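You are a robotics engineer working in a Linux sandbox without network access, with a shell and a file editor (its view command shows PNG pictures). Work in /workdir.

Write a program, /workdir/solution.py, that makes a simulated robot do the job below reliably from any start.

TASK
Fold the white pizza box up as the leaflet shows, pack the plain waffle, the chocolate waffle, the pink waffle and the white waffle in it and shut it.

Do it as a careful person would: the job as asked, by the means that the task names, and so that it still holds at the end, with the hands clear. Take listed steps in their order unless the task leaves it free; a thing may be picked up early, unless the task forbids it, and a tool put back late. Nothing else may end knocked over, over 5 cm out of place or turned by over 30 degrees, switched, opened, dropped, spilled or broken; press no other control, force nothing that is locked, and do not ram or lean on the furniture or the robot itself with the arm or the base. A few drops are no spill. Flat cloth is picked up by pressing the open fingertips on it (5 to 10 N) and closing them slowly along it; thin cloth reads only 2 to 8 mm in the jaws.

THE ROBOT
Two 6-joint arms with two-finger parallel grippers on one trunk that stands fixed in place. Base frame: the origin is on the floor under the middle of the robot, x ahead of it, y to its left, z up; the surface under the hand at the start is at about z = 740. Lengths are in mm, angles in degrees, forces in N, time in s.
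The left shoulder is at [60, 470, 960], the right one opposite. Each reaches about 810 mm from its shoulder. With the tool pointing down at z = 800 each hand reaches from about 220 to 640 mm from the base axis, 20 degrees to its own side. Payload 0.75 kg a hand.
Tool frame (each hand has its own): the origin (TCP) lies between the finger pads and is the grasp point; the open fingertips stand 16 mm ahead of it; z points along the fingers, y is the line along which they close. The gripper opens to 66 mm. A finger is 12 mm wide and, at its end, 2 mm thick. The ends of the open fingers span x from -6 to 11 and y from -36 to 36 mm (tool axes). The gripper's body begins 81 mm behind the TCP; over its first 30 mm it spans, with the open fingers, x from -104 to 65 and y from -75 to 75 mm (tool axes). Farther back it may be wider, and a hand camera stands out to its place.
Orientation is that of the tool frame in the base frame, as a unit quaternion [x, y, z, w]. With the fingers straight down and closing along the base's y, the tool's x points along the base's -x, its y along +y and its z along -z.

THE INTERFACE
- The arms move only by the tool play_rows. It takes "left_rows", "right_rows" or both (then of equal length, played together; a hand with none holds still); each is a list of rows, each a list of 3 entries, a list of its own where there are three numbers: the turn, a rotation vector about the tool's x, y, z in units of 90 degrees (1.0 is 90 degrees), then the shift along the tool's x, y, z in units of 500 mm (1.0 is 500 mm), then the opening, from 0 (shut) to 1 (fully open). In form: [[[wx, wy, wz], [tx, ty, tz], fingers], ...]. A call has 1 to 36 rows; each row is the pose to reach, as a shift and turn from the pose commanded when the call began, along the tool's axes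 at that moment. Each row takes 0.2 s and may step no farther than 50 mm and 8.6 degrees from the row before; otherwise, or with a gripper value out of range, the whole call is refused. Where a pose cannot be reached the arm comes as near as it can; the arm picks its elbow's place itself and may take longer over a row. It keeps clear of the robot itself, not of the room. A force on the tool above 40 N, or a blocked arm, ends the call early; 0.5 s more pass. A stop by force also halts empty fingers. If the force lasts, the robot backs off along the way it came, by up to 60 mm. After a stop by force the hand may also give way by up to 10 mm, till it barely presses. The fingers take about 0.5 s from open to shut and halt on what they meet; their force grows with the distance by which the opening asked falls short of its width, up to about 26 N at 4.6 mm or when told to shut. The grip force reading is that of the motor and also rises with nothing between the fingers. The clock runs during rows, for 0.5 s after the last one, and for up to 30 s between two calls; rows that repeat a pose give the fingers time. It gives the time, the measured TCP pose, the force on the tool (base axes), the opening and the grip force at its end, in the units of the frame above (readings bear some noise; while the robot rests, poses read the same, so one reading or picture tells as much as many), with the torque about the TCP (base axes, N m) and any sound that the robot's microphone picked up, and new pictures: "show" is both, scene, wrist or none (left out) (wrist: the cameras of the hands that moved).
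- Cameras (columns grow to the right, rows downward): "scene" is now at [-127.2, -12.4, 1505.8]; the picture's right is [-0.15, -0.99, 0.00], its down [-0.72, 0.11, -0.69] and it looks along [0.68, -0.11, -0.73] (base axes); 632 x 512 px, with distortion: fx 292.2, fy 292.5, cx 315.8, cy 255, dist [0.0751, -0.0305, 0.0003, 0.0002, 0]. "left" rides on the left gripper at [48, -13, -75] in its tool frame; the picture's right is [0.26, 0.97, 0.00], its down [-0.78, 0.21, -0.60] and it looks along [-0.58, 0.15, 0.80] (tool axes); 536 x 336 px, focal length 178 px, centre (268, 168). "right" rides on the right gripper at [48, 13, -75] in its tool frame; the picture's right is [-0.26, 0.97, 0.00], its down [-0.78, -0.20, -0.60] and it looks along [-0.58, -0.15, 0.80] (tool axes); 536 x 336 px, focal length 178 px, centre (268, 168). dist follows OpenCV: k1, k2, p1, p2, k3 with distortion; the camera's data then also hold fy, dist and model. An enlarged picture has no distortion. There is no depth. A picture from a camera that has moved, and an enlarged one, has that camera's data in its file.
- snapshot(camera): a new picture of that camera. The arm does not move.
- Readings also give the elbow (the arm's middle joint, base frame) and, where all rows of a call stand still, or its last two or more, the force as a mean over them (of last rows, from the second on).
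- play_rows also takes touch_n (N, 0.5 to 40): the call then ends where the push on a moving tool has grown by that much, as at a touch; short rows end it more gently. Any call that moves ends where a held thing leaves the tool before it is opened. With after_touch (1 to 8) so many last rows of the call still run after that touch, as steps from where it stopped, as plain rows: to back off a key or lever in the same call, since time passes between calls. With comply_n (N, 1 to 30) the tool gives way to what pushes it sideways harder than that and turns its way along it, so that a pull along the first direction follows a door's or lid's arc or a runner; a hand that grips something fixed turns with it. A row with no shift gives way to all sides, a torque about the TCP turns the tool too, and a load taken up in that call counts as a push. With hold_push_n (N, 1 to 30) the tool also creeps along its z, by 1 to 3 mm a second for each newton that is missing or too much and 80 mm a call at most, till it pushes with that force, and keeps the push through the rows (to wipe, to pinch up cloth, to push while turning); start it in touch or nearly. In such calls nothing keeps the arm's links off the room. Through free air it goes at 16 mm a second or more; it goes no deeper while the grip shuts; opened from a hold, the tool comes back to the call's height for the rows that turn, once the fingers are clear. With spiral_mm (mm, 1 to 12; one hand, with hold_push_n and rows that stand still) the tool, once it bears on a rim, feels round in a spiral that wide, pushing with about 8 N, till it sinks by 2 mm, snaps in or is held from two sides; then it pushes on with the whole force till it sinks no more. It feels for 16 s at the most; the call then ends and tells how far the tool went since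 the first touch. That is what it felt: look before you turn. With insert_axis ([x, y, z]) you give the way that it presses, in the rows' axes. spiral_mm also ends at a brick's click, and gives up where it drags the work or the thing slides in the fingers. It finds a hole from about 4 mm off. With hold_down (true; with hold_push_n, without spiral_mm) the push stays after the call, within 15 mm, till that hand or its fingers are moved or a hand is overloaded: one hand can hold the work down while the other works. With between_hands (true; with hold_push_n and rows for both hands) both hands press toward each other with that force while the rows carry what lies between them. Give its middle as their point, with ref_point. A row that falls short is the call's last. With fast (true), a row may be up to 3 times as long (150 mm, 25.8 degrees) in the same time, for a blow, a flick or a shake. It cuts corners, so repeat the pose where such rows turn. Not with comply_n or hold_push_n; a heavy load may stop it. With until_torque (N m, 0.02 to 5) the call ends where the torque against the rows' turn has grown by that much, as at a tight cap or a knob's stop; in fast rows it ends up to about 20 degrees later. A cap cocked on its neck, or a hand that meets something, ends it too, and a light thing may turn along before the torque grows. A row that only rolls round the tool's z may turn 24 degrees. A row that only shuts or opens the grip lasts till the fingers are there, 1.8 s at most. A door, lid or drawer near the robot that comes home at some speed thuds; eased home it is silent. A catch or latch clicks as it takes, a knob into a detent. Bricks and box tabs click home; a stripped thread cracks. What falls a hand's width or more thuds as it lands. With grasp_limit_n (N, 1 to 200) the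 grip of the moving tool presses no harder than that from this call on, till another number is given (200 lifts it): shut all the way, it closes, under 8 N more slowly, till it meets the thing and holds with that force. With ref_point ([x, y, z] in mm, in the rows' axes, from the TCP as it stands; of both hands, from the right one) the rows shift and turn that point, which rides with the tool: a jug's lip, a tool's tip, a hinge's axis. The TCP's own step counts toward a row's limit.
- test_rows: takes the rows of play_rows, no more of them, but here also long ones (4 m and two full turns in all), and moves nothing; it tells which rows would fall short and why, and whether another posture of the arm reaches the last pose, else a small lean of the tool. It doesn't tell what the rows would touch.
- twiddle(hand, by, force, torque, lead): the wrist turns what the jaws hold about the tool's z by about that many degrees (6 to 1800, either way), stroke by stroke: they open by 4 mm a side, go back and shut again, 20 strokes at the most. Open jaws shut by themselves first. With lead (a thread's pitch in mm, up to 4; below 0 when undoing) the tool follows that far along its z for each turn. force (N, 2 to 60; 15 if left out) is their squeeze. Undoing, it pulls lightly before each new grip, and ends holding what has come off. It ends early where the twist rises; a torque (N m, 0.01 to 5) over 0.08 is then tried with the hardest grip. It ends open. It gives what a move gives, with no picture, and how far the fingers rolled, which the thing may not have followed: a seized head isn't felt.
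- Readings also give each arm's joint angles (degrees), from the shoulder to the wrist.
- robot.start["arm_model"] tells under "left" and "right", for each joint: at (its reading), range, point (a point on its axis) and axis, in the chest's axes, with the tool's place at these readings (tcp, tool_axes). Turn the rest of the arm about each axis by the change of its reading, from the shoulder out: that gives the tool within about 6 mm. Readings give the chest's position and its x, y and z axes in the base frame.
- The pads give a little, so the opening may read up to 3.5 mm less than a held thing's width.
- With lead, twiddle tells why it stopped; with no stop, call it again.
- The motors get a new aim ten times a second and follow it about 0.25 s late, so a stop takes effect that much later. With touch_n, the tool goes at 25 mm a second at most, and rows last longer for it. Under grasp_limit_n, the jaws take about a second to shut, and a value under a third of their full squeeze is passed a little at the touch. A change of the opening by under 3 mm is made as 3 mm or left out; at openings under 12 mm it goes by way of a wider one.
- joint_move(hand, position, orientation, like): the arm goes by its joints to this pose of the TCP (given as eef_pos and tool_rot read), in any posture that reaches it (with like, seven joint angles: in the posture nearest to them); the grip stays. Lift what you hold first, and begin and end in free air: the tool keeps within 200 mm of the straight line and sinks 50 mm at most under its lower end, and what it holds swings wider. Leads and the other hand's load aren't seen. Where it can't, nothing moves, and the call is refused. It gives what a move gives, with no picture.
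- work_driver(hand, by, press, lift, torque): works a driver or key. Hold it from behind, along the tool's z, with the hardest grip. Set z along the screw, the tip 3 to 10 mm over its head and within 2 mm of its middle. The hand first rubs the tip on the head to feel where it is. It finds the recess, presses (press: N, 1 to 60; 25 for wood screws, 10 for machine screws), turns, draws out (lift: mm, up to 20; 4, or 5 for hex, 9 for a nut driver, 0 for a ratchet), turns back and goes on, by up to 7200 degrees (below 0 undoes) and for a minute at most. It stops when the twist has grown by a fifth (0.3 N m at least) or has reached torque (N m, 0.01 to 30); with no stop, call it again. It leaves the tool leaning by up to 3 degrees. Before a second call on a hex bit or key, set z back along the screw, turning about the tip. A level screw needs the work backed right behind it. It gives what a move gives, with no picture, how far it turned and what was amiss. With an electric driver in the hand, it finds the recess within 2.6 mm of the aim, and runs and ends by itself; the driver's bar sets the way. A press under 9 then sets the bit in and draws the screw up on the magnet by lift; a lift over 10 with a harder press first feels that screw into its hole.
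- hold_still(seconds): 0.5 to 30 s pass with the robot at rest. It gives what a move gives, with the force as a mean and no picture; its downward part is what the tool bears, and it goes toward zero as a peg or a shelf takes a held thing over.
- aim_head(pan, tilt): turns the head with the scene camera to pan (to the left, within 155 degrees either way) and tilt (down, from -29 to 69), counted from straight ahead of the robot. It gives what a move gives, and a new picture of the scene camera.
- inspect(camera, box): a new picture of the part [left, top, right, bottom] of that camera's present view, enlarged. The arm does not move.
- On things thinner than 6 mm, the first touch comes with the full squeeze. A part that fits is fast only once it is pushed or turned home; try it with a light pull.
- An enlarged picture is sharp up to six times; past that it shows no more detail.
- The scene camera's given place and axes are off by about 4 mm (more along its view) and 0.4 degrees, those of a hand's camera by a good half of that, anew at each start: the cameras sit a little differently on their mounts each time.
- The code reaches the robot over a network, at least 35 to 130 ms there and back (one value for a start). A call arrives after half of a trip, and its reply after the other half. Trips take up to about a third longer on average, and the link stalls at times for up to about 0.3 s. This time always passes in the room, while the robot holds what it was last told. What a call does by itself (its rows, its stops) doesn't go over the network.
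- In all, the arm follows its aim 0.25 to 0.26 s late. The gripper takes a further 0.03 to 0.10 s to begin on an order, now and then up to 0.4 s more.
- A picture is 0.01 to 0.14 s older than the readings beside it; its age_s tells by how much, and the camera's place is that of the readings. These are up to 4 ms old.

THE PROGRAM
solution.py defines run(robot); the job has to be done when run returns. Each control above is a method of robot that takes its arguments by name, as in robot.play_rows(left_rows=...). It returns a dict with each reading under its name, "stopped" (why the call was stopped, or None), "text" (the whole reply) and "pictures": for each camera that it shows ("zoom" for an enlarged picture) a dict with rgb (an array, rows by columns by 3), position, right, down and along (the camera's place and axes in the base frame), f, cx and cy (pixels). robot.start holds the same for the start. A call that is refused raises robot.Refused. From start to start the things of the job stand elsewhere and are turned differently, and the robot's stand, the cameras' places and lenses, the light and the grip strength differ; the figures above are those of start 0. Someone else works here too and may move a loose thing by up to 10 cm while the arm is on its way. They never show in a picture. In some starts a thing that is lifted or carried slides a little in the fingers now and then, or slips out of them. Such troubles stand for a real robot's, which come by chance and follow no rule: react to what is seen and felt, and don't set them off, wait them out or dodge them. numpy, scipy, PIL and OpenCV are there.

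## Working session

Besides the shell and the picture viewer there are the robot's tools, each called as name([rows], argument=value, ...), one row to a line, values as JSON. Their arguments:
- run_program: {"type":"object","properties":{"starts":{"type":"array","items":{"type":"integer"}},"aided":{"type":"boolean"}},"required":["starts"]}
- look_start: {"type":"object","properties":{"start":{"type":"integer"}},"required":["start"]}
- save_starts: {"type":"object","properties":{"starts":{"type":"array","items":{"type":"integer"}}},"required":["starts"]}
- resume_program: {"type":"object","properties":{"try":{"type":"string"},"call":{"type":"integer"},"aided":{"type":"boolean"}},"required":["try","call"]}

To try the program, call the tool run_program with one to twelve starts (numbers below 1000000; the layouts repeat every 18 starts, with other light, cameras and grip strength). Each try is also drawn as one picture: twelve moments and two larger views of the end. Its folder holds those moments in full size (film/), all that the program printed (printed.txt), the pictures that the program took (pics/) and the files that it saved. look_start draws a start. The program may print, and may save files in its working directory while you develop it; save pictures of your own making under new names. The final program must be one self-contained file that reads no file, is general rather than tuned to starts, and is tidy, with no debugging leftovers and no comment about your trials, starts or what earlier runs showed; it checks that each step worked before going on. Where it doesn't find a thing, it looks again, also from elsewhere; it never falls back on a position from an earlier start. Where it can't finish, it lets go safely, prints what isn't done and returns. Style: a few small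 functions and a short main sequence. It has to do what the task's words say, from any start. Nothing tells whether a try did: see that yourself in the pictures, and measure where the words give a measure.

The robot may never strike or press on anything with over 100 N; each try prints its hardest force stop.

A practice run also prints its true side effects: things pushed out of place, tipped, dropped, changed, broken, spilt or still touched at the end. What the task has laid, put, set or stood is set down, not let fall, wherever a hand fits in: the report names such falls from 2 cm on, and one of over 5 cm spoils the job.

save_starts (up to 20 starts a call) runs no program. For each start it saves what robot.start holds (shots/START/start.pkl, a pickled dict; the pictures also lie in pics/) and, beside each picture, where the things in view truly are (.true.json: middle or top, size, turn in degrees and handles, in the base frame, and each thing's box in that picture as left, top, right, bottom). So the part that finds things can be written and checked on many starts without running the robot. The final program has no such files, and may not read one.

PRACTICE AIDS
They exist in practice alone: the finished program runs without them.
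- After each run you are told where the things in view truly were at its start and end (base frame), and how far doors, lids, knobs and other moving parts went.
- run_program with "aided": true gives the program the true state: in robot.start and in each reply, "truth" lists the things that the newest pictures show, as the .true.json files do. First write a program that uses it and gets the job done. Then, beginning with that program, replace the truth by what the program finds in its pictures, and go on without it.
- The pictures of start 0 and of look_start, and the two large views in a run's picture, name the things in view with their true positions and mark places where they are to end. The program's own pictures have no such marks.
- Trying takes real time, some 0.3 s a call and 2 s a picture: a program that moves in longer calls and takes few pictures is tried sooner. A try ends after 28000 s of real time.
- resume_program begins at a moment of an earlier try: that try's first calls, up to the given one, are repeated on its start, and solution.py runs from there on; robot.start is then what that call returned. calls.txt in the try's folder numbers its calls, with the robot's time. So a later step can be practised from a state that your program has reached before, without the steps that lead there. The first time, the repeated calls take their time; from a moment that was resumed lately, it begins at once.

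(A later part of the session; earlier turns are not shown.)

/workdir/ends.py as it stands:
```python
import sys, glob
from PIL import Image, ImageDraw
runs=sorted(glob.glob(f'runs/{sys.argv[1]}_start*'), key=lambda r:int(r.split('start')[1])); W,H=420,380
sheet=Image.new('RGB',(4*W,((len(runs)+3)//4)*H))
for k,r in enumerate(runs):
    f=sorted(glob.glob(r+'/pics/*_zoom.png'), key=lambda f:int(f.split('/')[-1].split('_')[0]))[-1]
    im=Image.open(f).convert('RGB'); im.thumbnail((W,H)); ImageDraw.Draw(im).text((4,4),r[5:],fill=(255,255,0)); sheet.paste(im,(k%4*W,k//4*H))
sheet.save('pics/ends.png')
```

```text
truly, at the end (base frame, mm): white pizza box middle [380.0, -70.0, 741.0], turned -1.0 degrees; plain waffle middle [424.0, -31.0, 753.0], turned 178.0 degrees; white pizza box inside top [380.0, -68.0, 743.0], turned -1.0 degrees; chocolate waffle middle [336.0, -29.0, 753.0], turned 178.0 degrees; pink waffle middle [423.0, -96.0, 753.0], turned 179.0 degrees; white waffle middle [333.0, -94.0, 753.0], turned 178.0 degrees; power valve middle [350.0, -453.0, 792.0], turned -90.0 degrees; small valve middle [260.0, -445.0, 778.0], turned -90.0 degrees; wheel unit middle [282.0, 436.0, 769.0], turned -90.0 degrees; power valve middle [415.0, -453.0, 792.0], turned -90.0 degrees; small valve middle [260.0, -495.0, 778.0], turned -90.0 degrees; ball castor middle [282.0, 368.0, 753.0], turned -90.0 degrees; small valve middle [350.0, -518.0, 778.0], turned -90.0 degrees; wheel unit middle [282.0, 506.0, 769.0], turned -90.0 degrees; rectifier valve middle [415.0, -518.0, 792.0], turned -90.0 degrees; small valve middle [260.0, -545.0, 778.0], turned -90.0 degrees
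truly, parts that move: white pizza box back wall turns from 90 (shut) to 0 (open) degrees: -0 at the start, -0.7 to 90.5 on the way, 87.6 at the end; white pizza box right back ear turns from 90 (shut) to 0 (open) degrees: 0 at the start, -28 to 158 on the way, 89.4 at the end; white pizza box lid turns from 90 (shut) to 0 (open) degrees: 0 at the start, -1.2 to 93.1 on the way, 93.1 at the end; white pizza box right lid wing turns from 90 (shut) to 0 (open) degrees: 0 at the start, 0 to 172 on the way, 99.2 at the end; white pizza box lid flap turns from 90 (shut) to 0 (open) degrees: 0 at the start, 0 to 125.4 on the way, 86.6 at the end; white pizza box right side turns from 90 (shut) to 0 (open) degrees: 0 at the start, 0 to 146.8 on the way, 89.9 at the end; white pizza box left lid wing turns from 90 (shut) to 0 (open) degrees: 0 at the start, 0 to 172 on the way, 99.9 at the end; white pizza box left back ear turns from 90 (shut) to 0 (open) degrees: 0 at the start, -26.7 to 155.4 on the way, 89.4 at the end

start 135: the program ran to its end; ended at 1419 s after 743 calls; force stops 0; side effects: none; picture: runs/084_start135/film.png
truly, at the start (base frame, mm): white pizza box middle [465.0, 90.0, 741.0], turned -179.0 degrees; plain waffle middle [400.0, -301.0, 760.0], turned -83.0 degrees; white pizza box inside top [465.0, 88.0, 743.0], turned -179.0 degrees; chocolate waffle middle [484.0, -296.0, 760.0], turned -90.0 degrees; pink waffle middle [568.0, -290.0, 760.0], turned -84.0 degrees; white waffle middle [652.0, -284.0, 760.0], turned -88.0 degrees; power valve middle [400.0, -403.0, 792.0], turned -90.0 degrees; power valve middle [465.0, -403.0, 792.0], turned -90.0 degrees; white pizza box lid flap middle [468.0, -208.0, 741.0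], turned to 0.0 degrees (shut 90.0, open 0.0); white pizza box right back ear middle [334.0, -15.0, 741.0], turned to 0.0 degrees (shut 90.0, open 0.0); white pizza box right side middle [333.0, 88.0, 741.0], turned to 0.0 degrees (shut 90.0, open 0.0); waffle board middle [526.0, -293.0, 745.0], turned -86.0 degrees; power valve middle [530.0, -403.0, 792.0], turned -90.0 degrees; small valve middle [310.0, -395.0, 778.0], turned -90.0 degrees; rectifier valve middle [465.0, -468.0, 792.0], turned -90.0 degrees; white pizza box back wall middle [466.0, -14.0, 741.0], turned to -0.0 degrees (shut 90.0, open 0.0)
truly, at the end (base frame, mm): white pizza box middle [373.0, -66.0, 741.0], turned 0.0 degrees; plain waffle middle [419.0, -27.0, 753.0], turned 0.0 degrees; chocolate waffle middle [330.0, -29.0, 753.0], turned -180.0 degrees; pink waffle middle [415.0, -92.0, 753.0], turned -180.0 degrees; white waffle middle [328.0, -91.0, 753.0], turned 180.0 degrees; small valve middle [310.0, -395.0, 778.0], turned -90.0 degrees; small valve middle [310.0, -445.0, 778.0], turned -90.0 degrees; power valve middle [400.0, -403.0, 792.0], turned -90.0 degrees; small valve middle [310.0, -495.0, 778.0], turned -90.0 degrees; ball castor middle [332.0, 418.0, 753.0], turned -90.0 degrees; wheel unit middle [332.0, 486.0, 769.0], turned -90.0 degrees; small valve block middle [310.0, -445.0, 748.0], turned -90.0 degrees; small valve middle [400.0, -468.0, 778.0], turned -90.0 degrees; power valve middle [465.0, -403.0, 792.0], turned -90.0 degrees; rectifier valve middle [465.0, -468.0, 792.0], turned -90.0 degrees; wheel unit middle [332.0, 556.0, 769.0], turned -90.0 degrees
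truly, parts that move: white pizza box lid flap turns from 90 (shut) to 0 (open) degrees: 0 at the start, 0 to 124.4 on the way, 86.4 at the end; white pizza box right back ear turns from 90 (shut) to 0 (open) degrees: 0 at the start, -27.9 to 159.7 on the way, 89.4 at the end; white pizza box right side turns from 90 (shut) to 0 (open) degrees: 0 at the start, 0 to 146.2 on the way, 89.6 at the end; white pizza box back wall turns from 90 (shut) to 0 (open) degrees: -0 at the start, -0.5 to 90.5 on the way, 87.6 at the end; white pizza box lid turns from 90 (shut) to 0 (open) degrees: 0 at the start, -0.7 to 93.4 on the way, 93.4 at the end; white pizza box right lid wing turns from 90 (shut) to 0 (open) degrees: 0 at the start, 0 to 172 on the way, 98.9 at the end; white pizza box right front ear turns from 90 (shut) to 0 (open) degrees: -0 at the start, -27.9 to 156.8 on the way, 89.6 at the end; white pizza box front wall turns from 90 (shut) to 0 (open) degrees: -0 at the start, -13.7 to 90.9 on the way, 89.5 at the end

start 137: the program ran to its end; ended at 1354 s after 693 calls; force stops 0; side effects: none; picture: runs/084_start137/film.png
truly, at the start (base frame, mm): white pizza box middle [401.0, 162.0, 741.0], turned 159.0 degrees; plain waffle middle [327.0, -236.0, 760.0], turned -87.0 degrees; white pizza box inside top [400.0, 161.0, 743.0], turned 159.0 degrees; chocolate waffle middle [411.0, -236.0, 760.0], turned -94.0 degrees; pink waffle middle [495.0, -237.0, 760.0], turned -88.0 degrees; white waffle middle [579.0, -238.0, 760.0], turned -92.0 degrees; power valve middle [465.0, -403.0, 792.0], turned -90.0 degrees; power valve middle [400.0, -403.0, 792.0], turned -90.0 degrees; waffle board middle [453.0, -237.0, 745.0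], turned -90.0 degrees; power valve middle [530.0, -403.0, 792.0], turned -90.0 degrees; small valve middle [310.0, -395.0, 778.0], turned -90.0 degrees; rectifier valve middle [465.0, -468.0, 792.0], turned -90.0 degrees; power valve middle [530.0, -468.0, 792.0], turned -90.0 degrees; small valve middle [400.0, -468.0, 778.0], turned -90.0 degrees; valve block middle [465.0, -435.0, 748.0], turned -90.0 degrees; small valve middle [310.0, -445.0, 778.0], turned -90.0 degrees
truly, at the end (base frame, mm): white pizza box middle [375.0, -66.0, 741.0], turned -1.0 degrees; plain waffle middle [421.0, -27.0, 753.0], turned -1.0 degrees; white pizza box inside top [375.0, -64.0, 743.0], turned -1.0 degrees; chocolate waffle middle [331.0, -27.0, 753.0], turned 179.0 degrees; pink waffle middle [417.0, -91.0, 753.0], turned 179.0 degrees; white waffle middle [332.0, -90.0, 753.0], turned 179.0 degrees; small valve middle [310.0, -395.0, 778.0], turned -90.0 degrees; small valve middle [310.0, -445.0, 778.0], turned -90.0 degrees; power valve middle [400.0, -403.0, 792.0], turned -90.0 degrees; small valve middle [310.0, -495.0, 778.0], turned -90.0 degrees; ball castor middle [332.0, 418.0, 753.0], turned -90.0 degrees; small valve block middle [310.0, -445.0, 748.0], turned -90.0 degrees; wheel unit middle [332.0, 486.0, 769.0], turned -90.0 degrees; small valve middle [400.0, -468.0, 778.0], turned -90.0 degrees; power valve middle [465.0, -403.0, 792.0], turned -90.0 degrees; rectifier valve middle [465.0, -468.0, 792.0], turned -90.0 degrees
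truly, parts that move: white pizza box right front ear turns from 90 (shut) to 0 (open) degrees: -0 at the start, -42.3 to 158.6 on the way, 89.6 at the end; white pizza box lid turns from 90 (shut) to 0 (open) degrees: -0 at the start, -1.1 to 93.4 on the way, 93.4 at the end; white pizza box back wall turns from 90 (shut) to 0 (open) degrees: -0 at the start, -0.7 to 90.5 on the way, 87.6 at the end; white pizza box right lid wing turns from 90 (shut) to 0 (open) degrees: 0 at the start, 0 to 172 on the way, 99.3 at the end; white pizza box right back ear turns from 90 (shut) to 0 (open) degrees: 0 at the start, -42.3 to 162.1 on the way, 90.1 at the end; white pizza box lid flap turns from 90 (shut) to 0 (open) degrees: 0 at the start, 0 to 128.9 on the way, 86.3 at the end; white pizza box left lid wing turns from 90 (shut) to 0 (open) degrees: 0 at the start, 0 to 172 on the way, 100.2 at the end; white pizza box left back ear turns from 90 (shut) to 0 (open) degrees: 0 at the start, -31.5 to 156.3 on the way, 89.4 at the end

start 138: the program ran to its end; ended at 1471 s after 729 calls; force stops 0; side effects: none; picture: runs/084_start138/film.png
truly, at the start (base frame, mm): white pizza box middle [431.0, 150.0, 741.0], turned 150.0 degrees; plain waffle middle [631.0, -280.0, 760.0], turned 90.0 degrees; white pizza box inside top [430.0, 148.0, 743.0], turned 150.0 degrees; chocolate waffle middle [547.0, -275.0, 760.0], turned 83.0 degrees; pink waffle middle [463.0, -270.0, 760.0], turned 89.0 degrees; white waffle middle [379.0, -265.0, 760.0], turned 85.0 degrees; power valve middle [400.0, -403.0, 792.0], turned -90.0 degrees; power valve middle [465.0, -403.0, 792.0], turned -90.0 degrees; small valve middle [310.0, -395.0, 778.0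], turned -90.0 degrees; power valve middle [530.0, -403.0, 792.0], turned -90.0 degrees; small valve middle [310.0, -445.0, 778.0], turned -90.0 degrees; rectifier valve middle [465.0, -468.0, 792.0], turned -90.0 degrees; small valve middle [400.0, -468.0, 778.0], turned -90.0 degrees; waffle board middle [505.0, -273.0, 745.0], turned 87.0 degrees; white pizza box right back ear middle [265.0, 125.0, 741.0], turned to 0.0 degrees (shut 90.0, open 0.0); white pizza box right lid wing middle [223.0, 30.0, 741.0], turned to 0.0 degrees (shut 90.0, open 0.0)
truly, at the end (base frame, mm): white pizza box middle [377.0, -61.0, 741.0], turned -1.0 degrees; plain waffle middle [420.0, -20.0, 753.0], turned -1.0 degrees; white pizza box inside top [377.0, -59.0, 743.0], turned -1.0 degrees; chocolate waffle middle [333.0, -20.0, 753.0], turned -1.0 degrees; pink waffle middle [420.0, -87.0, 753.0], turned 0.0 degrees; white waffle middle [330.0, -86.0, 753.0], turned -1.0 degrees; small valve middle [310.0, -395.0, 778.0], turned -90.0 degrees; small valve middle [310.0, -445.0, 778.0], turned -90.0 degrees; power valve middle [400.0, -403.0, 792.0], turned -90.0 degrees; small valve middle [310.0, -495.0, 778.0], turned -90.0 degrees; wheel unit middle [332.0, 486.0, 769.0], turned -90.0 degrees; ball castor middle [332.0, 418.0, 753.0], turned -90.0 degrees; small valve block middle [310.0, -445.0, 748.0], turned -90.0 degrees; small valve middle [400.0, -468.0, 778.0], turned -90.0 degrees; power valve middle [465.0, -403.0, 792.0], turned -90.0 degrees; rectifier valve middle [465.0, -468.0, 792.0], turned -90.0 degrees
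truly, parts that move: white pizza box right back ear turns from 90 (shut) to 0 (open) degrees: 0 at the start, -46.9 to 159.5 on the way, 89.5 at the end; white pizza box right lid wing turns from 90 (shut) to 0 (open) degrees: 0 at the start, 0 to 172 on the way, 99.9 at the end; white pizza box right front ear turns from 90 (shut) to 0 (open) degrees: -0 at the start, -46.9 to 158.1 on the way, 89.6 at the end; white pizza box lid turns from 90 (shut) to 0 (open) degrees: -0 at the start, -1.1 to 93.8 on the way, 93.8 at the end; white pizza box back wall turns from 90 (shut) to 0 (open) degrees: -0 at the start, -0.6 to 90.5 on the way, 87.6 at the end; white pizza box lid flap turns from 90 (shut) to 0 (open) degrees: 0 at the start, 0 to 126.3 on the way, 86 at the end; white pizza box left lid wing turns from 90 (shut) to 0 (open) degrees: 0 at the start, 0 to 172 on the way, 99.8 at the end; white pizza box left back ear turns from 90 (shut) to 0 (open) degrees: 0 at the start, -33 to 157.2 on the way, 89.4 at the end

start 139: the program ran to its end; ended at 1583 s after 799 calls; force stops 1, the hardest at 40 N; side effects: none; picture: runs/084_start139/film.png
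truly, at the start (base frame, mm): white pizza box middle [462.0, 124.0, 741.0], turned 141.0 degrees; plain waffle middle [616.0, -270.0, 760.0], turned 96.0 degrees; white pizza box inside top [461.0, 123.0, 743.0], turned 141.0 degrees; chocolate waffle middle [532.0, -274.0, 760.0], turned 89.0 degrees; pink waffle middle [448.0, -279.0, 760.0], turned 95.0 degrees; white waffle middle [364.0, -283.0, 760.0], turned 91.0 degrees; power valve middle [450.0, -403.0, 792.0], turned -90.0 degrees; power valve middle [515.0, -403.0, 792.0], turned -90.0 degrees; small valve middle [360.0, -395.0, 778.0], turned -90.0 degrees; rectifier valve middle [515.0, -468.0, 792.0], turned -90.0 degrees; small valve middle [450.0, -468.0, 778.0], turned -90.0 degrees; power valve middle [580.0, -403.0, 792.0], turned -90.0 degrees; small valve middle [360.0, -445.0, 778.0], turned -90.0 degrees; valve block middle [515.0, -435.0, 748.0], turned -90.0 degrees; waffle board middle [490.0, -277.0, 745.0], turned 93.0 degrees; power valve middle [580.0, -468.0, 792.0], turned -90.0 degrees
truly, at the end (base frame, mm): white pizza box middle [374.0, -61.0, 741.0], turned -3.0 degrees; plain waffle middle [420.0, -21.0, 753.0], turned -4.0 degrees; white pizza box inside top [374.0, -60.0, 743.0], turned -3.0 degrees; chocolate waffle middle [332.0, -20.0, 753.0], turned -2.0 degrees; pink waffle middle [416.0, -87.0, 753.0], turned -2.0 degrees; white waffle middle [326.0, -84.0, 753.0], turned -2.0 degrees; small valve middle [360.0, -395.0, 778.0], turned -90.0 degrees; small valve middle [360.0, -445.0, 778.0], turned -90.0 degrees; small valve middle [360.0, -495.0, 778.0], turned -90.0 degrees; power valve middle [450.0, -403.0, 792.0], turned -90.0 degrees; small valve block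 middle [360.0, -445.0, 748.0], turned -90.0 degrees; ball castor middle [382.0, 418.0, 753.0], turned -90.0 degrees; wheel unit middle [382.0, 486.0, 769.0], turned -90.0 degrees; small valve middle [450.0, -468.0, 778.0], turned -90.0 degrees; wheel unit middle [382.0, 556.0, 769.0], turned -90.0 degrees; power valve middle [515.0, -403.0, 792.0], turned -90.0 degrees
truly, parts that move: white pizza box lid turns from 90 (shut) to 0 (open) degrees: -0 at the start, -1.1 to 94.4 on the way, 94.4 at the end; white pizza box back wall turns from 90 (shut) to 0 (open) degrees: -0 at the start, -0.6 to 90.5 on the way, 87.7 at the end; white pizza box right lid wing turns from 90 (shut) to 0 (open) degrees: 0 at the start, 0 to 172 on the way, 99.4 at the end; white pizza box right back ear turns from 90 (shut) to 0 (open) degrees: 0 at the start, -27.9 to 161.3 on the way, 89.4 at the end; white pizza box left lid wing turns from 90 (shut) to 0 (open) degrees: 0 at the start, 0 to 172 on the way, 100.2 at the end; white pizza box lid flap turns from 90 (shut) to 0 (open) degrees: 0 at the start, 0 to 128.2 on the way, 85.4 at the end; white pizza box left back ear turns from 90 (shut) to 0 (open) degrees: 0 at the start, -28.6 to 155.9 on the way, 89.4 at the end; white pizza box right side turns from 90 (shut) to 0 (open) degrees: 0 at the start, 0 to 146.5 on the way, 89.7 at the end

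start 141: the program ran to its end; ended at 1335 s after 682 calls; force stops 0; side effects: none; picture: runs/084_start141/film.png
truly, at the start (base frame, mm): white pizza box middle [444.0, 21.0, 741.0], turned -24.0 degrees; plain waffle middle [582.0, -276.0, 760.0], turned 94.0 degrees; white pizza box inside top [445.0, 23.0, 743.0], turned -24.0 degrees; chocolate waffle middle [498.0, -277.0, 760.0], turned 87.0 degrees; pink waffle middle [414.0, -278.0, 760.0], turned 93.0 degrees; white waffle middle [330.0, -279.0, 760.0], turned 89.0 degrees; power valve middle [400.0, -403.0, 792.0], turned -90.0 degrees; power valve middle [465.0, -403.0, 792.0], turned -90.0 degrees; power valve middle [530.0, -403.0, 792.0], turned -90.0 degrees; rectifier valve middle [465.0, -468.0, 792.0], turned -90.0 degrees; white pizza box left side middle [324.0, 75.0, 741.0], turned to 0.0 degrees (shut 90.0, open 0.0); white pizza box left front ear middle [281.0, -21.0, 741.0], turned to -0.0 degrees (shut 90.0, open 0.0); small valve middle [310.0, -395.0, 778.0], turned -90.0 degrees; small valve middle [400.0, -468.0, 778.0], turned -90.0 degrees; power valve middle [530.0, -468.0, 792.0], turned -90.0 degrees; white pizza box front wall middle [401.0, -74.0, 741.0], turned to -0.0 degrees (shut 90.0, open 0.0)
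truly, at the end (base frame, mm): white pizza box middle [386.0, -73.0, 741.0], turned -1.0 degrees; plain waffle middle [428.0, -33.0, 753.0], turned -1.0 degrees; chocolate waffle middle [343.0, -34.0, 753.0], turned -1.0 degrees; pink waffle middle [431.0, -98.0, 753.0], turned -1.0 degrees; white waffle middle [342.0, -98.0, 753.0], turned -1.0 degrees; small valve middle [310.0, -395.0, 778.0], turned -90.0 degrees; small valve middle [310.0, -445.0, 778.0], turned -90.0 degrees; power valve middle [400.0, -403.0, 792.0], turned -90.0 degrees; small valve middle [310.0, -495.0, 778.0], turned -90.0 degrees; ball castor middle [332.0, 418.0, 753.0], turned -90.0 degrees; small valve middle [400.0, -468.0, 778.0], turned -90.0 degrees; small valve block middle [310.0, -445.0, 748.0], turned -90.0 degrees; wheel unit middle [332.0, 486.0, 769.0], turned -90.0 degrees; power valve middle [465.0, -403.0, 792.0], turned -90.0 degrees; rectifier valve middle [465.0, -468.0, 792.0], turned -90.0 degrees; wheel unit middle [332.0, 556.0, 769.0], turned -90.0 degrees
truly, parts that move: white pizza box left side turns from 90 (shut) to 0 (open) degrees: 0 at the start, 0 to 150.7 on the way, 89.8 at the end; white pizza box left front ear turns from 90 (shut) to 0 (open) degrees: -0 at the start, -44.6 to 159 on the way, 89.6 at the end; white pizza box front wall turns from 90 (shut) to 0 (open) degrees: -0 at the start, -0.1 to 91 on the way, 89.5 at the end; white pizza box wall top turns from 90 (shut) to 0 (open) degrees: -0 at the start, -0.7 to 96.6 on the way, 83.2 at the end; white pizza box inner wall turns from 90 (shut) to 0 (open) degrees: -0 at the start, -0.1 to 109.7 on the way, 95.9 at the end; white pizza box back wall turns from 90 (shut) to 0 (open)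 degrees: -0 at the start, -0.3 to 90.5 on the way, 88.8 at the end; white pizza box left back ear turns from 90 (shut) to 0 (open) degrees: 0 at the start, -44.5 to 161 on the way, 89.7 at the end; white pizza box right side turns from 90 (shut) to 0 (open) degrees: 0 at the start, 0 to 146.6 on the way, 89.3 at the end

start 151: the program ran to its end; ended at 1333 s after 688 calls; force stops 0; side effects: none; picture: runs/084_start151/film.png
truly, at the start (base frame, mm): white pizza box middle [455.0, 11.0, 741.0], turned -16.0 degrees; plain waffle middle [314.0, -262.0, 760.0], turned -106.0 degrees; white pizza box inside top [455.0, 13.0, 743.0], turned -16.0 degrees; chocolate waffle middle [394.0, -289.0, 760.0], turned -113.0 degrees; pink waffle middle [473.0, -317.0, 760.0], turned -107.0 degrees; white waffle middle [553.0, -344.0, 760.0], turned -111.0 degrees; power valve middle [415.0, -453.0, 792.0], turned -90.0 degrees; power valve middle [480.0, -453.0, 792.0], turned -90.0 degrees; power valve middle [350.0, -453.0, 792.0], turned -90.0 degrees; rectifier valve middle [415.0, -518.0, 792.0], turned -90.0 degrees; power valve middle [480.0, -518.0, 792.0], turned -90.0 degrees; small valve middle [350.0, -518.0, 778.0], turned -90.0 degrees; valve block middle [415.0, -485.0, 748.0], turned -90.0 degrees; waffle board middle [433.0, -303.0, 745.0], turned -109.0 degrees; small valve middle [260.0, -445.0, 778.0], turned -90.0 degrees; small valve middle [260.0, -495.0, 778.0], turned -90.0 degrees
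truly, at the end (base frame, mm): white pizza box middle [379.0, -65.0, 741.0], turned 0.0 degrees; plain waffle middle [427.0, -27.0, 753.0], turned 0.0 degrees; chocolate waffle middle [335.0, -26.0, 753.0], turned 179.0 degrees; pink waffle middle [422.0, -90.0, 753.0], turned 180.0 degrees; white waffle middle [334.0, -92.0, 753.0], turned 180.0 degrees; power valve middle [350.0, -453.0, 792.0], turned -90.0 degrees; small valve middle [260.0, -445.0, 778.0], turned -90.0 degrees; wheel unit middle [282.0, 436.0, 769.0], turned -90.0 degrees; power valve middle [415.0, -453.0, 792.0], turned -90.0 degrees; small valve middle [260.0, -495.0, 778.0], turned -90.0 degrees; ball castor middle [282.0, 368.0, 753.0], turned -90.0 degrees; wheel unit middle [282.0, 506.0, 769.0], turned -90.0 degrees; small valve middle [350.0, -518.0, 778.0], turned -90.0 degrees; side brush middle [396.0, 389.0, 747.0], turned -90.0 degrees; rectifier valve middle [415.0, -518.0, 792.0], turned -90.0 degrees; small valve middle [260.0, -545.0, 778.0], turned -90.0 degrees
truly, parts that move: white pizza box left side turns from 90 (shut) to 0 (open) degrees: 0 at the start, 0 to 147.9 on the way, 89.4 at the end; white pizza box front wall turns from 90 (shut) to 0 (open) degrees: -0 at the start, -0.1 to 91.1 on the way, 89.5 at the end; white pizza box left front ear turns from 90 (shut) to 0 (open) degrees: -0 at the start, -32.9 to 152.8 on the way, 89.6 at the end; white pizza box wall top turns from 90 (shut) to 0 (open) degrees: -0 at the start, -0 to 96.8 on the way, 82.8 at the end; white pizza box back wall turns from 90 (shut) to 0 (open) degrees: -0 at the start, -0.5 to 90.5 on the way, 87.8 at the end; white pizza box inner wall turns from 90 (shut) to 0 (open) degrees: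 -0 at the start, -0.1 to 109.8 on the way, 96.3 at the end; white pizza box left back ear turns from 90 (shut) to 0 (open) degrees: 0 at the start, -32.8 to 158.6 on the way, 89.4 at the end; white pizza box right side turns from 90 (shut) to 0 (open) degrees: 0 at the start, 0 to 146.2 on the way, 89.3 at the end

start 146: the program ran to its end; ended at 1338 s after 687 calls; force stops 0; side effects: none; picture: runs/084_start146/film.png
truly, at the start (base frame, mm): white pizza box middle [434.0, 112.0, 741.0], turned 168.0 degrees; plain waffle middle [590.0, -260.0, 760.0], turned 96.0 degrees; white pizza box inside top [433.0, 110.0, 743.0], turned 168.0 degrees; chocolate waffle middle [506.0, -265.0, 760.0], turned 89.0 degrees; pink waffle middle [423.0, -270.0, 760.0], turned 95.0 degrees; white waffle middle [339.0, -275.0, 760.0], turned 91.0 degrees; power valve middle [465.0, -403.0, 792.0], turned -90.0 degrees; power valve middle [400.0, -403.0, 792.0], turned -90.0 degrees; power valve middle [530.0, -403.0, 792.0], turned -90.0 degrees; rectifier valve middle [465.0, -468.0, 792.0], turned -90.0 degrees; power valve middle [530.0, -468.0, 792.0], turned -90.0 degrees; small valve middle [400.0, -468.0, 778.0], turned -90.0 degrees; small valve middle [310.0, -395.0, 778.0], turned -90.0 degrees; white pizza box right back ear middle [283.0, 38.0, 741.0], turned to 0.0 degrees (shut 90.0, open 0.0); white pizza box back wall middle [412.0, 10.0, 741.0], turned to -0.0 degrees (shut 90.0, open 0.0); valve block middle [465.0, -435.0, 748.0], turned -90.0 degrees
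truly, at the end (base frame, mm): white pizza box middle [377.0, -60.0, 741.0], turned 0.0 degrees; plain waffle middle [421.0, -22.0, 753.0], turned -1.0 degrees; white pizza box inside top [377.0, -58.0, 743.0], turned 0.0 degrees; chocolate waffle middle [334.0, -20.0, 753.0], turned -1.0 degrees; pink waffle middle [421.0, -83.0, 753.0], turned -1.0 degrees; white waffle middle [333.0, -83.0, 753.0], turned -1.0 degrees; small valve middle [310.0, -395.0, 778.0], turned -90.0 degrees; small valve middle [310.0, -445.0, 778.0], turned -90.0 degrees; power valve middle [400.0, -403.0, 792.0], turned -90.0 degrees; small valve middle [310.0, -495.0, 778.0], turned -90.0 degrees; ball castor middle [332.0, 418.0, 753.0], turned -90.0 degrees; wheel unit middle [332.0, 486.0, 769.0], turned -90.0 degrees; small valve block middle [310.0, -445.0, 748.0], turned -90.0 degrees; small valve middle [400.0, -468.0, 778.0], turned -90.0 degrees; power valve middle [465.0, -403.0, 792.0], turned -90.0 degrees; rectifier valve middle [465.0, -468.0, 792.0], turned -90.0 degrees
truly, parts that move: white pizza box right back ear turns from 90 (shut) to 0 (open) degrees: 0 at the start, -43.1 to 151.8 on the way, 89.4 at the end; white pizza box back wall turns from 90 (shut) to 0 (open) degrees: -0 at the start, -0.5 to 90.5 on the way, 87.5 at the end; white pizza box lid turns from 90 (shut) to 0 (open) degrees: 0 at the start, -0.7 to 92.5 on the way, 92.5 at the end; white pizza box right lid wing turns from 90 (shut) to 0 (open) degrees: 0 at the start, 0 to 172 on the way, 98.9 at the end; white pizza box lid flap turns from 90 (shut) to 0 (open) degrees: 0 at the start, 0 to 124.1 on the way, 87.2 at the end; white pizza box right side turns from 90 (shut) to 0 (open)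 degrees: 0 at the start, 0 to 150.3 on the way, 89.6 at the end; white pizza box left lid wing turns from 90 (shut) to 0 (open) degrees: 0 at the start, 0 to 170.6 on the way, 97.6 at the end; white pizza box left back ear turns from 90 (shut) to 0 (open) degrees: 0 at the start, -27.5 to 153.6 on the way, 89.4 at the end

start 148: the program ran to its end; ended at 1307 s after 668 calls; force stops 0; side effects: none; picture: runs/084_start148/film.png
truly, at the start (base frame, mm): white pizza box middle [395.0, 137.0, 741.0], turned 174.0 degrees; plain waffle middle [327.0, -293.0, 760.0], turned -86.0 degrees; white pizza box inside top [394.0, 135.0, 743.0], turned 174.0 degrees; chocolate waffle middle [411.0, -292.0, 760.0], turned -93.0 degrees; pink waffle middle [495.0, -290.0, 760.0], turned -87.0 degrees; white waffle middle [579.0, -289.0, 760.0], turned -91.0 degrees; white pizza box back wall middle [384.0, 33.0, 741.0], turned to -0.0 degrees (shut 90.0, open 0.0); white pizza box right back ear middle [254.0, 46.0, 741.0], turned to 0.0 degrees (shut 90.0, open 0.0); power valve middle [400.0, -403.0, 792.0], turned -90.0 degrees; white pizza box right side middle [264.0, 150.0, 741.0], turned to 0.0 degrees (shut 90.0, open 0.0); white pizza box lid middle [375.0, -65.0, 741.0], turned to 0.0 degrees (shut 90.0, open 0.0); power valve middle [465.0, -403.0, 792.0], turned -90.0 degrees; white pizza box right lid wing middle [254.0, -57.0, 741.0], turned to 0.0 degrees (shut 90.0, open 0.0); small valve middle [310.0, -395.0, 778.0], turned -90.0 degrees; white pizza box left back ear middle [515.0, 21.0, 741.0], turned to 0.0 degrees (shut 90.0, open 0.0); waffle board middle [453.0, -291.0, 745.0], turned -89.0 degrees
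truly, at the end (base frame, mm): white pizza box middle [375.0, -69.0, 741.0], turned -1.0 degrees; plain waffle middle [420.0, -29.0, 753.0], turned -1.0 degrees; white pizza box inside top [375.0, -67.0, 743.0], turned -1.0 degrees; chocolate waffle middle [332.0, -29.0, 753.0], turned 179.0 degrees; pink waffle middle [417.0, -96.0, 753.0], turned 179.0 degrees; white waffle middle [328.0, -95.0, 753.0], turned 179.0 degrees; small valve middle [310.0, -395.0, 778.0], turned -90.0 degrees; small valve middle [310.0, -445.0, 778.0], turned -90.0 degrees; power valve middle [400.0, -403.0, 792.0], turned -90.0 degrees; small valve middle [310.0, -495.0, 778.0], turned -90.0 degrees; ball castor middle [332.0, 418.0, 753.0], turned -90.0 degrees; wheel unit middle [332.0, 486.0, 769.0], turned -90.0 degrees; small valve block middle [310.0, -445.0, 748.0], turned -90.0 degrees; small valve middle [400.0, -468.0, 778.0], turned -90.0 degrees; power valve middle [465.0, -403.0, 792.0], turned -90.0 degrees; rectifier valve middle [465.0, -468.0, 792.0], turned -90.0 degrees
truly, parts that move: white pizza box back wall turns from 90 (shut) to 0 (open) degrees: -0 at the start, -0.3 to 90.6 on the way, 87.5 at the end; white pizza box right back ear turns from 90 (shut) to 0 (open) degrees: 0 at the start, -27.9 to 158.2 on the way, 89.4 at the end; white pizza box right side turns from 90 (shut) to 0 (open) degrees: 0 at the start, 0 to 146.7 on the way, 89.7 at the end; white pizza box lid turns from 90 (shut) to 0 (open) degrees: 0 at the start, -1.2 to 92.6 on the way, 92.6 at the end; white pizza box right lid wing turns from 90 (shut) to 0 (open) degrees: 0 at the start, 0 to 172 on the way, 99.1 at the end; white pizza box left back ear turns from 90 (shut) to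 0 (open) degrees: 0 at the start, -29.2 to 154.8 on the way, 89.4 at the end; white pizza box right front ear turns from 90 (shut) to 0 (open) degrees: -0 at the start, -27.9 to 157.2 on the way, 89.6 at the end; white pizza box inner wall turns from 90 (shut) to 0 (open) degrees: -0 at the start, -0.1 to 109.7 on the way, 98.3 at the end
```

```bash
cd /workdir && cmp solution.py final_084.py && python3 ends.py 084 && for d in runs/084_start*; do echo "$d: printed=[$(cat $d/printed.txt | head -c 300)] $(tail -1 $d/calls.txt | head -c 150)"; done
```

```text
runs/084_start134: printed=[] 664 1281.0 s inspect
runs/084_start135: printed=[] 743 1418.6 s inspect
runs/084_start136: printed=[] 714 1472.4 s inspect
runs/084_start137: printed=[] 693 1354.3 s inspect
runs/084_start138: printed=[] 729 1471.4 s inspect
runs/084_start139: printed=[] 799 1582.8 s inspect
runs/084_start141: printed=[] 682 1335.0 s inspect
runs/084_start145: printed=[] 697 1403.1 s inspect
runs/084_start146: printed=[] 687 1337.6 s inspect
runs/084_start148: printed=[] 668 1306.9 s inspect
runs/084_start151: printed=[] 688 1332.8 s inspect
runs/084_start194: printed=[] 740 1516.7 s inspect
```

View /workdir/pics/ends.png

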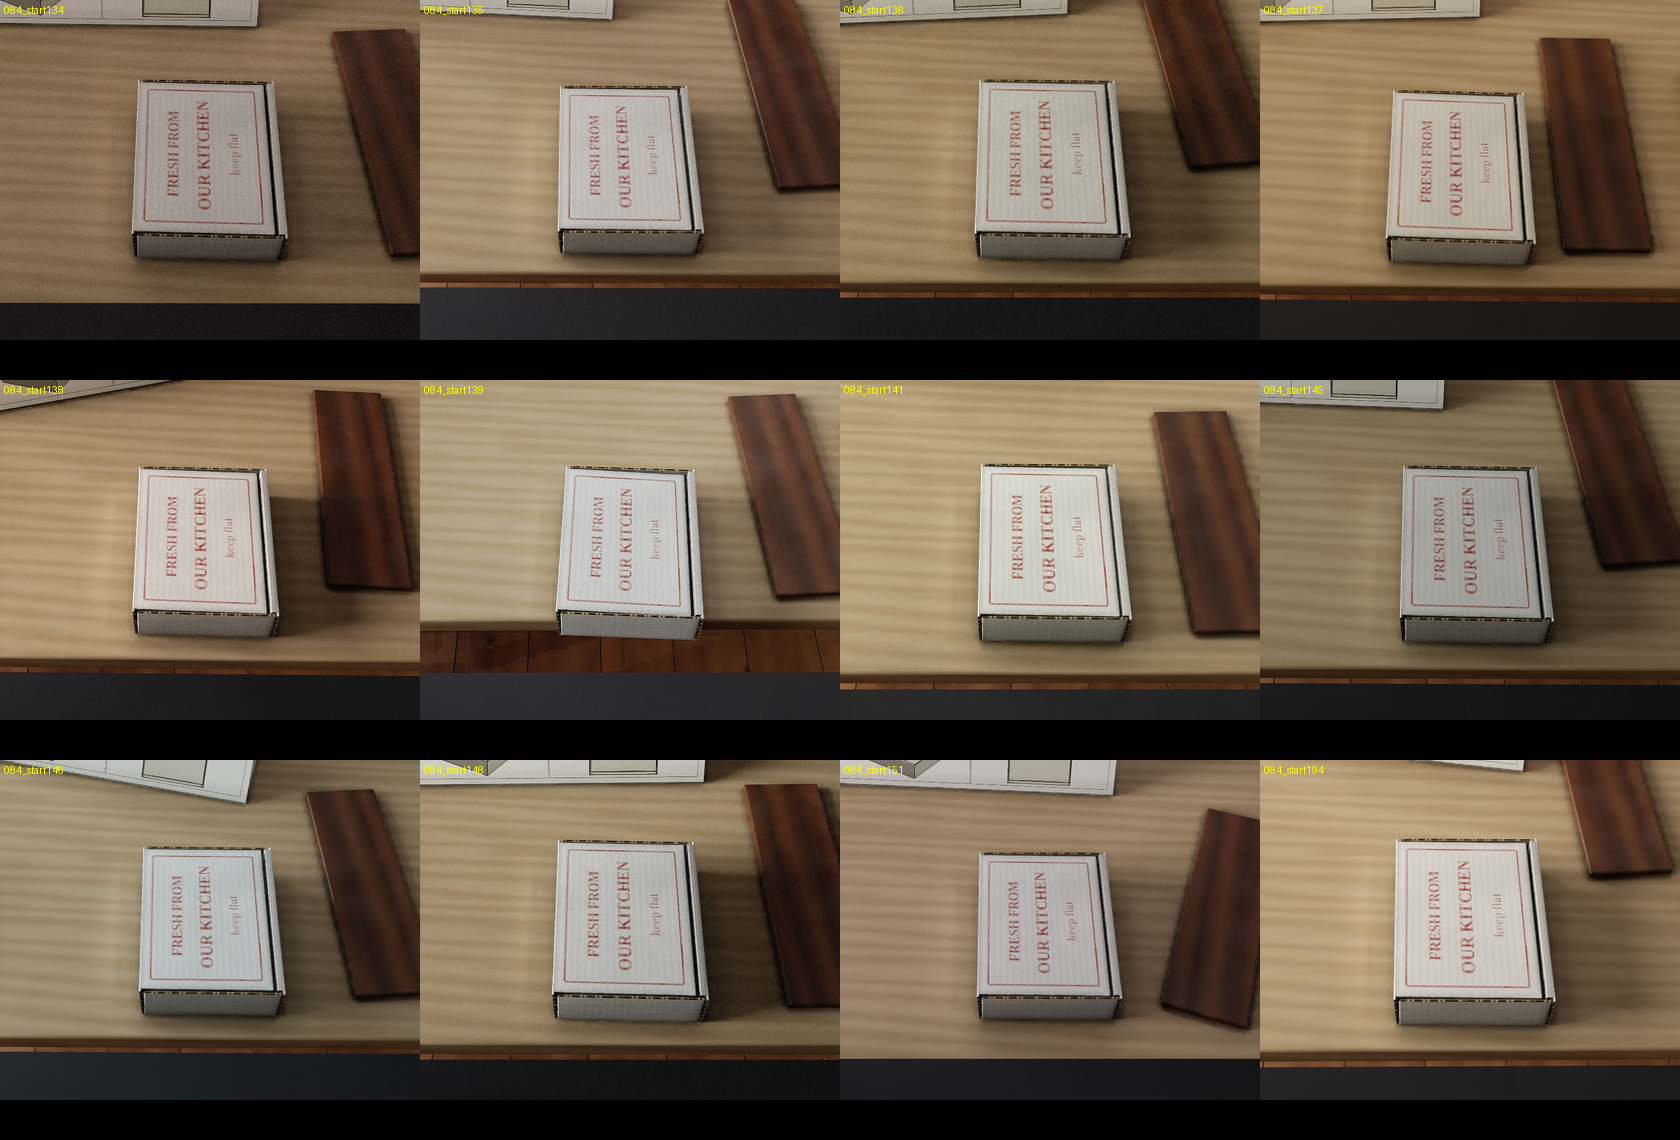

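```bash
cd /workdir && ls runs/084_start139 && head -5 runs/084_start139/calls.txt && for d in runs/084_start*; do echo "== $d"; grep -vE '^[0-9]+ [0-9.]+ s [a-z_]+$' $d/calls.txt | head -12; done
```

```text
calls.txt
film
film.png
pics
printed.txt
solution.py
1 2.2 s joint_move
2 3.8 s joint_move
3 5.0 s aim_head
4 5.6 s inspect
5 5.7 s inspect
== runs/084_start134
== runs/084_start135
== runs/084_start136
== runs/084_start137
== runs/084_start138
== runs/084_start139
== runs/084_start141
== runs/084_start145
== runs/084_start146
== runs/084_start148
== runs/084_start151
== runs/084_start194
```

View /workdir/runs/084_start139/film.png

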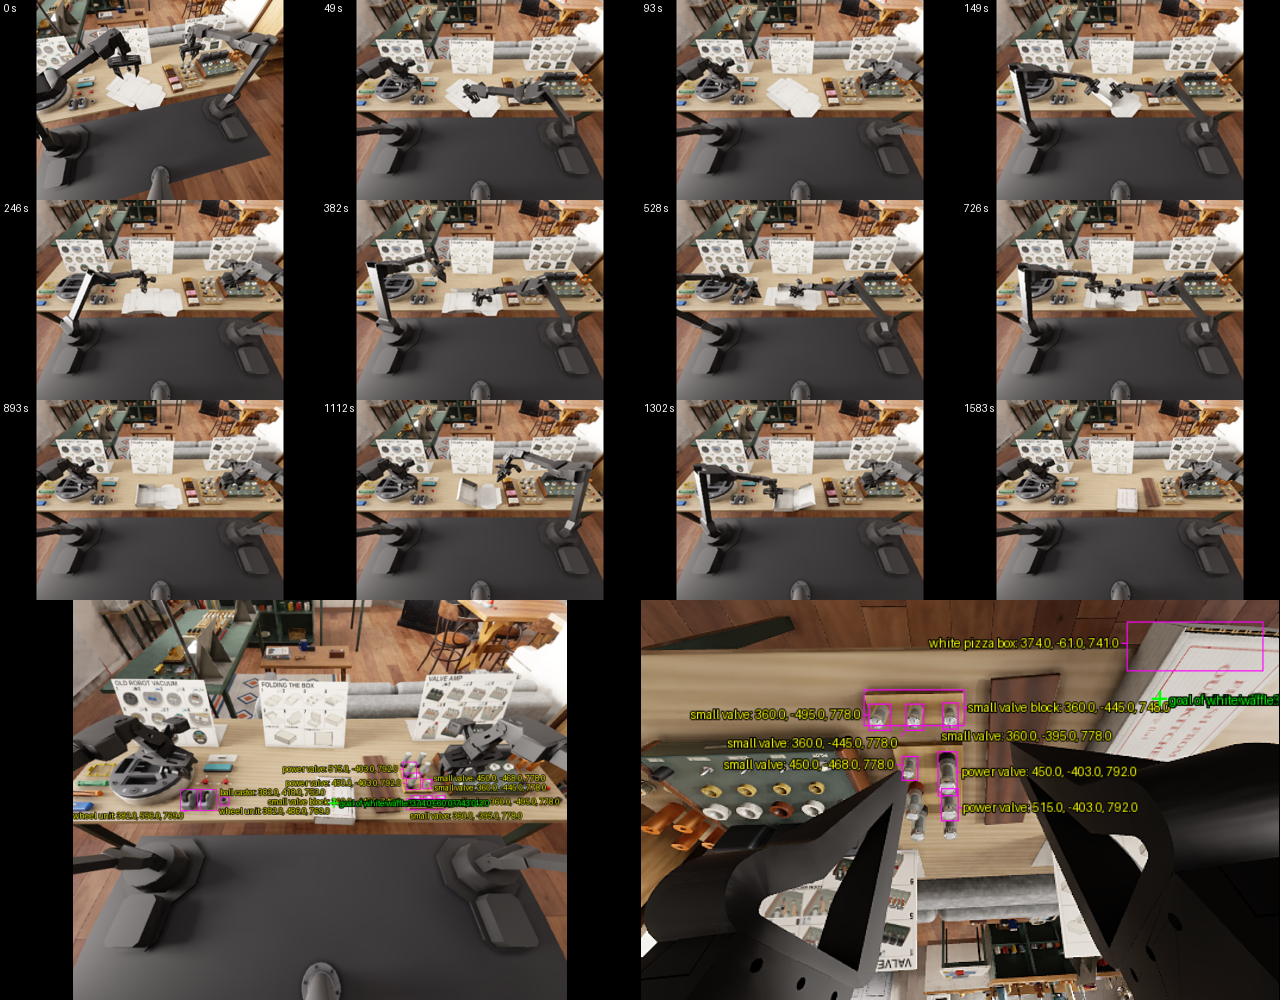

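View /workdir/runs/084_start194/film.png

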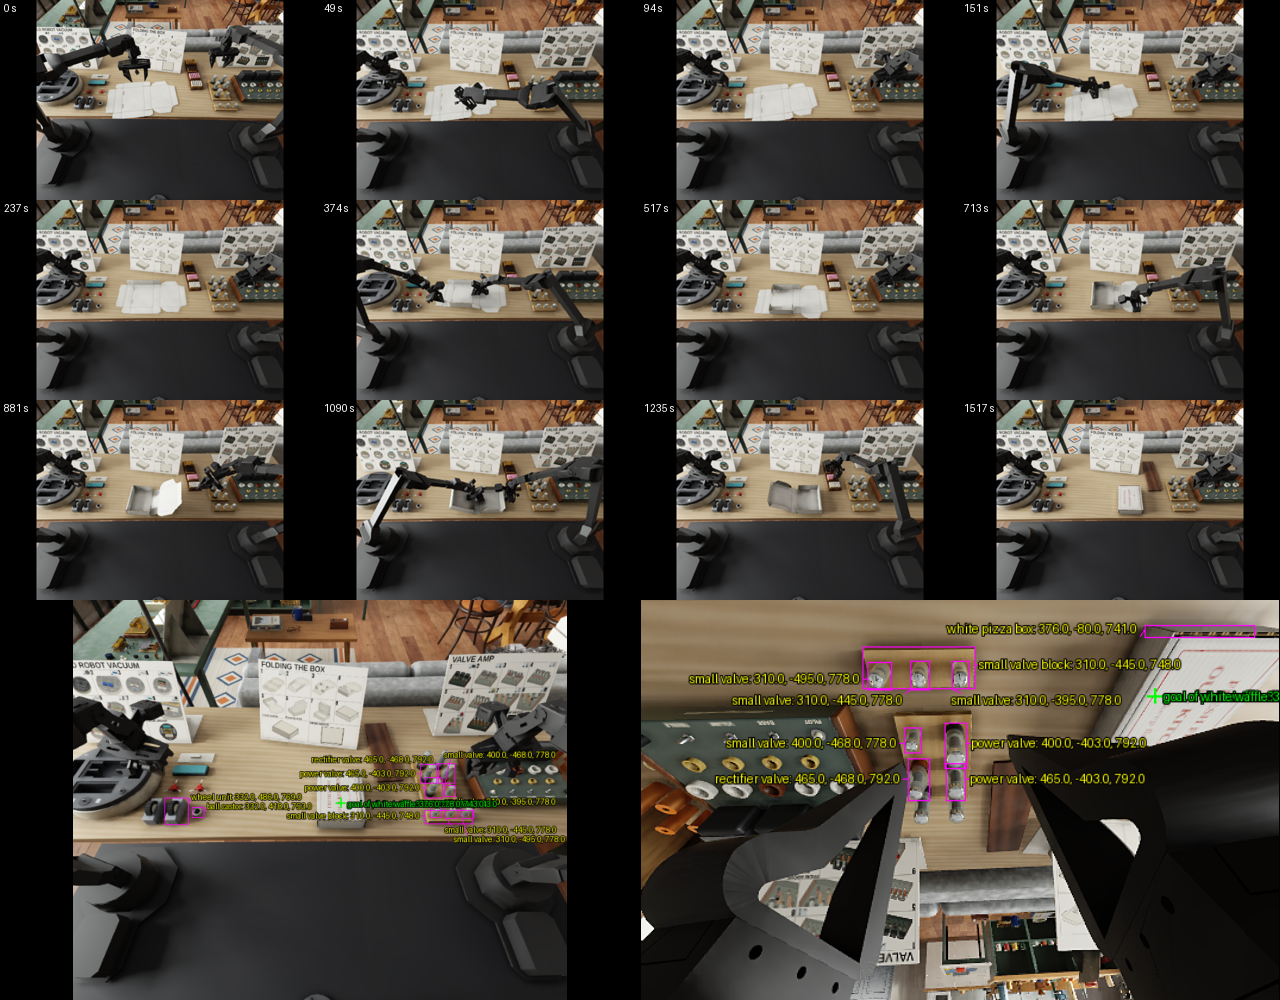

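```bash
cd /workdir && for d in runs/084_start*; do echo "$d snapshots early=$(awk '$4=="snapshot" && $2<400' $d/calls.txt | wc -l) late=$(awk '$4=="snapshot" && $2>=400' $d/calls.txt | wc -l) head_moves=$(grep -c aim_head $d/calls.txt) same=$(cmp -s $d/solution.py solution.py && echo yes)"; done
```

```text
runs/084_start134 snapshots early=12 late=8 head_moves=1 same=yes
runs/084_start135 snapshots early=12 late=9 head_moves=1 same=yes
runs/084_start136 snapshots early=12 late=9 head_moves=1 same=yes
runs/084_start137 snapshots early=12 late=9 head_moves=1 same=yes
runs/084_start138 snapshots early=12 late=8 head_moves=1 same=yes
runs/084_start139 snapshots early=12 late=8 head_moves=1 same=yes
runs/084_start141 snapshots early=12 late=8 head_moves=2 same=yes
runs/084_start145 snapshots early=12 late=8 head_moves=1 same=yes
runs/084_start146 snapshots early=12 late=8 head_moves=1 same=yes
runs/084_start148 snapshots early=12 late=8 head_moves=1 same=yes
runs/084_start151 snapshots early=12 late=8 head_moves=2 same=yes
runs/084_start194 snapshots early=12 late=8 head_moves=2 same=yes
```

```bash
cd /workdir && for s in 135 136 137; do d=runs/084_start$s; echo "== $s"; first=$(awk '$4=="snapshot" && $2>=400{print $1; exit}' $d/calls.txt); awk -v f=$first '$1>=f-3{printf "%s:%s ", $1, substr($4,1,4)}' $d/calls.txt | head -c 1100; echo; ls $d/pics | grep -v json | tail -32 | tr '\n' ' '; echo; done
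```

```text
== 135
609:insp 610:join 611:play 612:snap 613:play 614:play 615:play 616:hold 617:play 618:snap 619:play 620:play 621:play 622:play 623:play 624:join 625:insp 626:insp 627:join 628:play 629:snap 630:play 631:play 632:play 633:hold 634:play 635:snap 636:play 637:play 638:play 639:play 640:play 641:join 642:insp 643:insp 644:join 645:play 646:snap 647:play 648:play 649:play 650:hold 651:play 652:snap 653:play 654:play 655:play 656:play 657:play 658:join 659:insp 660:insp 661:join 662:play 663:snap 664:play 665:play 666:play 667:hold 668:play 669:play 670:play 671:play 672:play 673:play 674:join 675:join 676:insp 677:insp 678:join 679:play 680:play 681:play 682:play 683:play 684:join 685:insp 686:insp 687:join 688:play 689:snap 690:play 691:play 692:play 693:hold 694:play 695:snap 696:play 697:play 698:play 699:play 700:play 701:join 702:insp 703:insp 704:insp 705:join 706:play 707:play 708:play 709:play 710:join 711:play 712:play 713:play 714:play 715:play 716:play 717:play 718:play 719:play 720:play 721:play 722:play 723:play 724:play 725:play 726:play 727:play 728:play 729:play 730:play 73
605_zoom.png 629_zoom.png 641_zoom.png 652_zoom.png 653_zoom.png 665_zoom.png 666_zoom.png 669_right.png 675_right.png 682_zoom.png 683_zoom.png 686_right.png 692_right.png 700_zoom.png 701_zoom.png 704_right.png 710_right.png 717_zoom.png 718_zoom.png 721_right.png 734_zoom.png 735_zoom.png 744_zoom.png 745_zoom.png 748_right.png 754_right.png 761_zoom.png 762_zoom.png 763_zoom.png 801_zoom.png 802_zoom.png 803_zoom.png 
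== 136
575:insp 576:join 577:play 578:snap 579:play 580:play 581:play 582:hold 583:play 584:snap 585:play 586:play 587:play 588:play 589:play 590:join 591:insp 592:insp 593:insp 594:insp 595:join 596:play 597:snap 598:play 599:play 600:play 601:hold 602:play 603:snap 604:play 605:play 606:play 607:play 608:play 609:join 610:insp 611:insp 612:insp 613:insp 614:join 615:play 616:snap 617:play 618:play 619:play 620:play 621:play 622:join 623:insp 624:insp 625:insp 626:insp 627:join 628:play 629:snap 630:play 631:play 632:play 633:hold 634:play 635:snap 636:play 637:play 638:play 639:play 640:play 641:join 642:insp 643:insp 644:insp 645:insp 646:join 647:play 648:play 649:play 650:play 651:play 652:join 653:insp 654:insp 655:insp 656:insp 657:join 658:play 659:snap 660:play 661:play 662:play 663:hold 664:play 665:snap 666:play 667:play 668:play 669:play 670:play 671:join 672:insp 673:insp 674:insp 675:insp 676:join 677:play 678:play 679:play 680:play 681:join 682:play 683:play 684:play 685:play 686:play 687:play 688:play 689:play 690:play 691:play 692:play 693:play 694:play 695:play 696:play 69
652_zoom.png 653_zoom.png 656_right.png 662_right.png 669_zoom.png 670_zoom.png 671_zoom.png 672_zoom.png 676_right.png 683_zoom.png 684_zoom.png 685_zoom.png 686_zoom.png 689_right.png 695_right.png 702_zoom.png 703_zoom.png 704_zoom.png 705_zoom.png 714_zoom.png 715_zoom.png 716_zoom.png 717_zoom.png 720_right.png 726_right.png 733_zoom.png 734_zoom.png 735_zoom.png 736_zoom.png 774_zoom.png 775_zoom.png 776_zoom.png 
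== 137
572:insp 573:join 574:play 575:snap 576:play 577:play 578:play 579:hold 580:play 581:snap 582:play 583:play 584:play 585:play 586:play 587:join 588:insp 589:insp 590:join 591:play 592:snap 593:play 594:play 595:play 596:hold 597:play 598:play 599:play 600:play 601:play 602:play 603:join 604:insp 605:insp 606:join 607:play 608:snap 609:play 610:play 611:play 612:hold 613:play 614:snap 615:play 616:play 617:play 618:play 619:play 620:join 621:insp 622:insp 623:join 624:play 625:snap 626:play 627:play 628:play 629:hold 630:play 631:snap 632:play 633:play 634:play 635:play 636:play 637:join 638:insp 639:insp 640:join 641:play 642:snap 643:play 644:play 645:play 646:hold 647:play 648:snap 649:play 650:play 651:play 652:play 653:play 654:join 655:insp 656:insp 657:join 658:play 659:play 660:play 661:join 662:play 663:play 664:play 665:play 666:play 667:play 668:play 669:play 670:play 671:play 672:play 673:play 674:play 675:play 676:play 677:play 678:play 679:play 680:play 681:play 682:play 683:play 684:play 685:play 686:play 687:play 688:play 689:join 690:join 691:insp 692:insp 693:insp 
530_zoom.png 541_zoom.png 567_zoom.png 591_zoom.png 592_zoom.png 593_zoom.png 605_zoom.png 616_zoom.png 628_zoom.png 629_zoom.png 632_right.png 638_right.png 645_zoom.png 646_zoom.png 649_right.png 662_zoom.png 663_zoom.png 666_right.png 672_right.png 679_zoom.png 680_zoom.png 683_right.png 689_right.png 697_zoom.png 698_zoom.png 701_right.png 707_right.png 714_zoom.png 715_zoom.png 751_zoom.png 752_zoom.png 753_zoom.png 
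```

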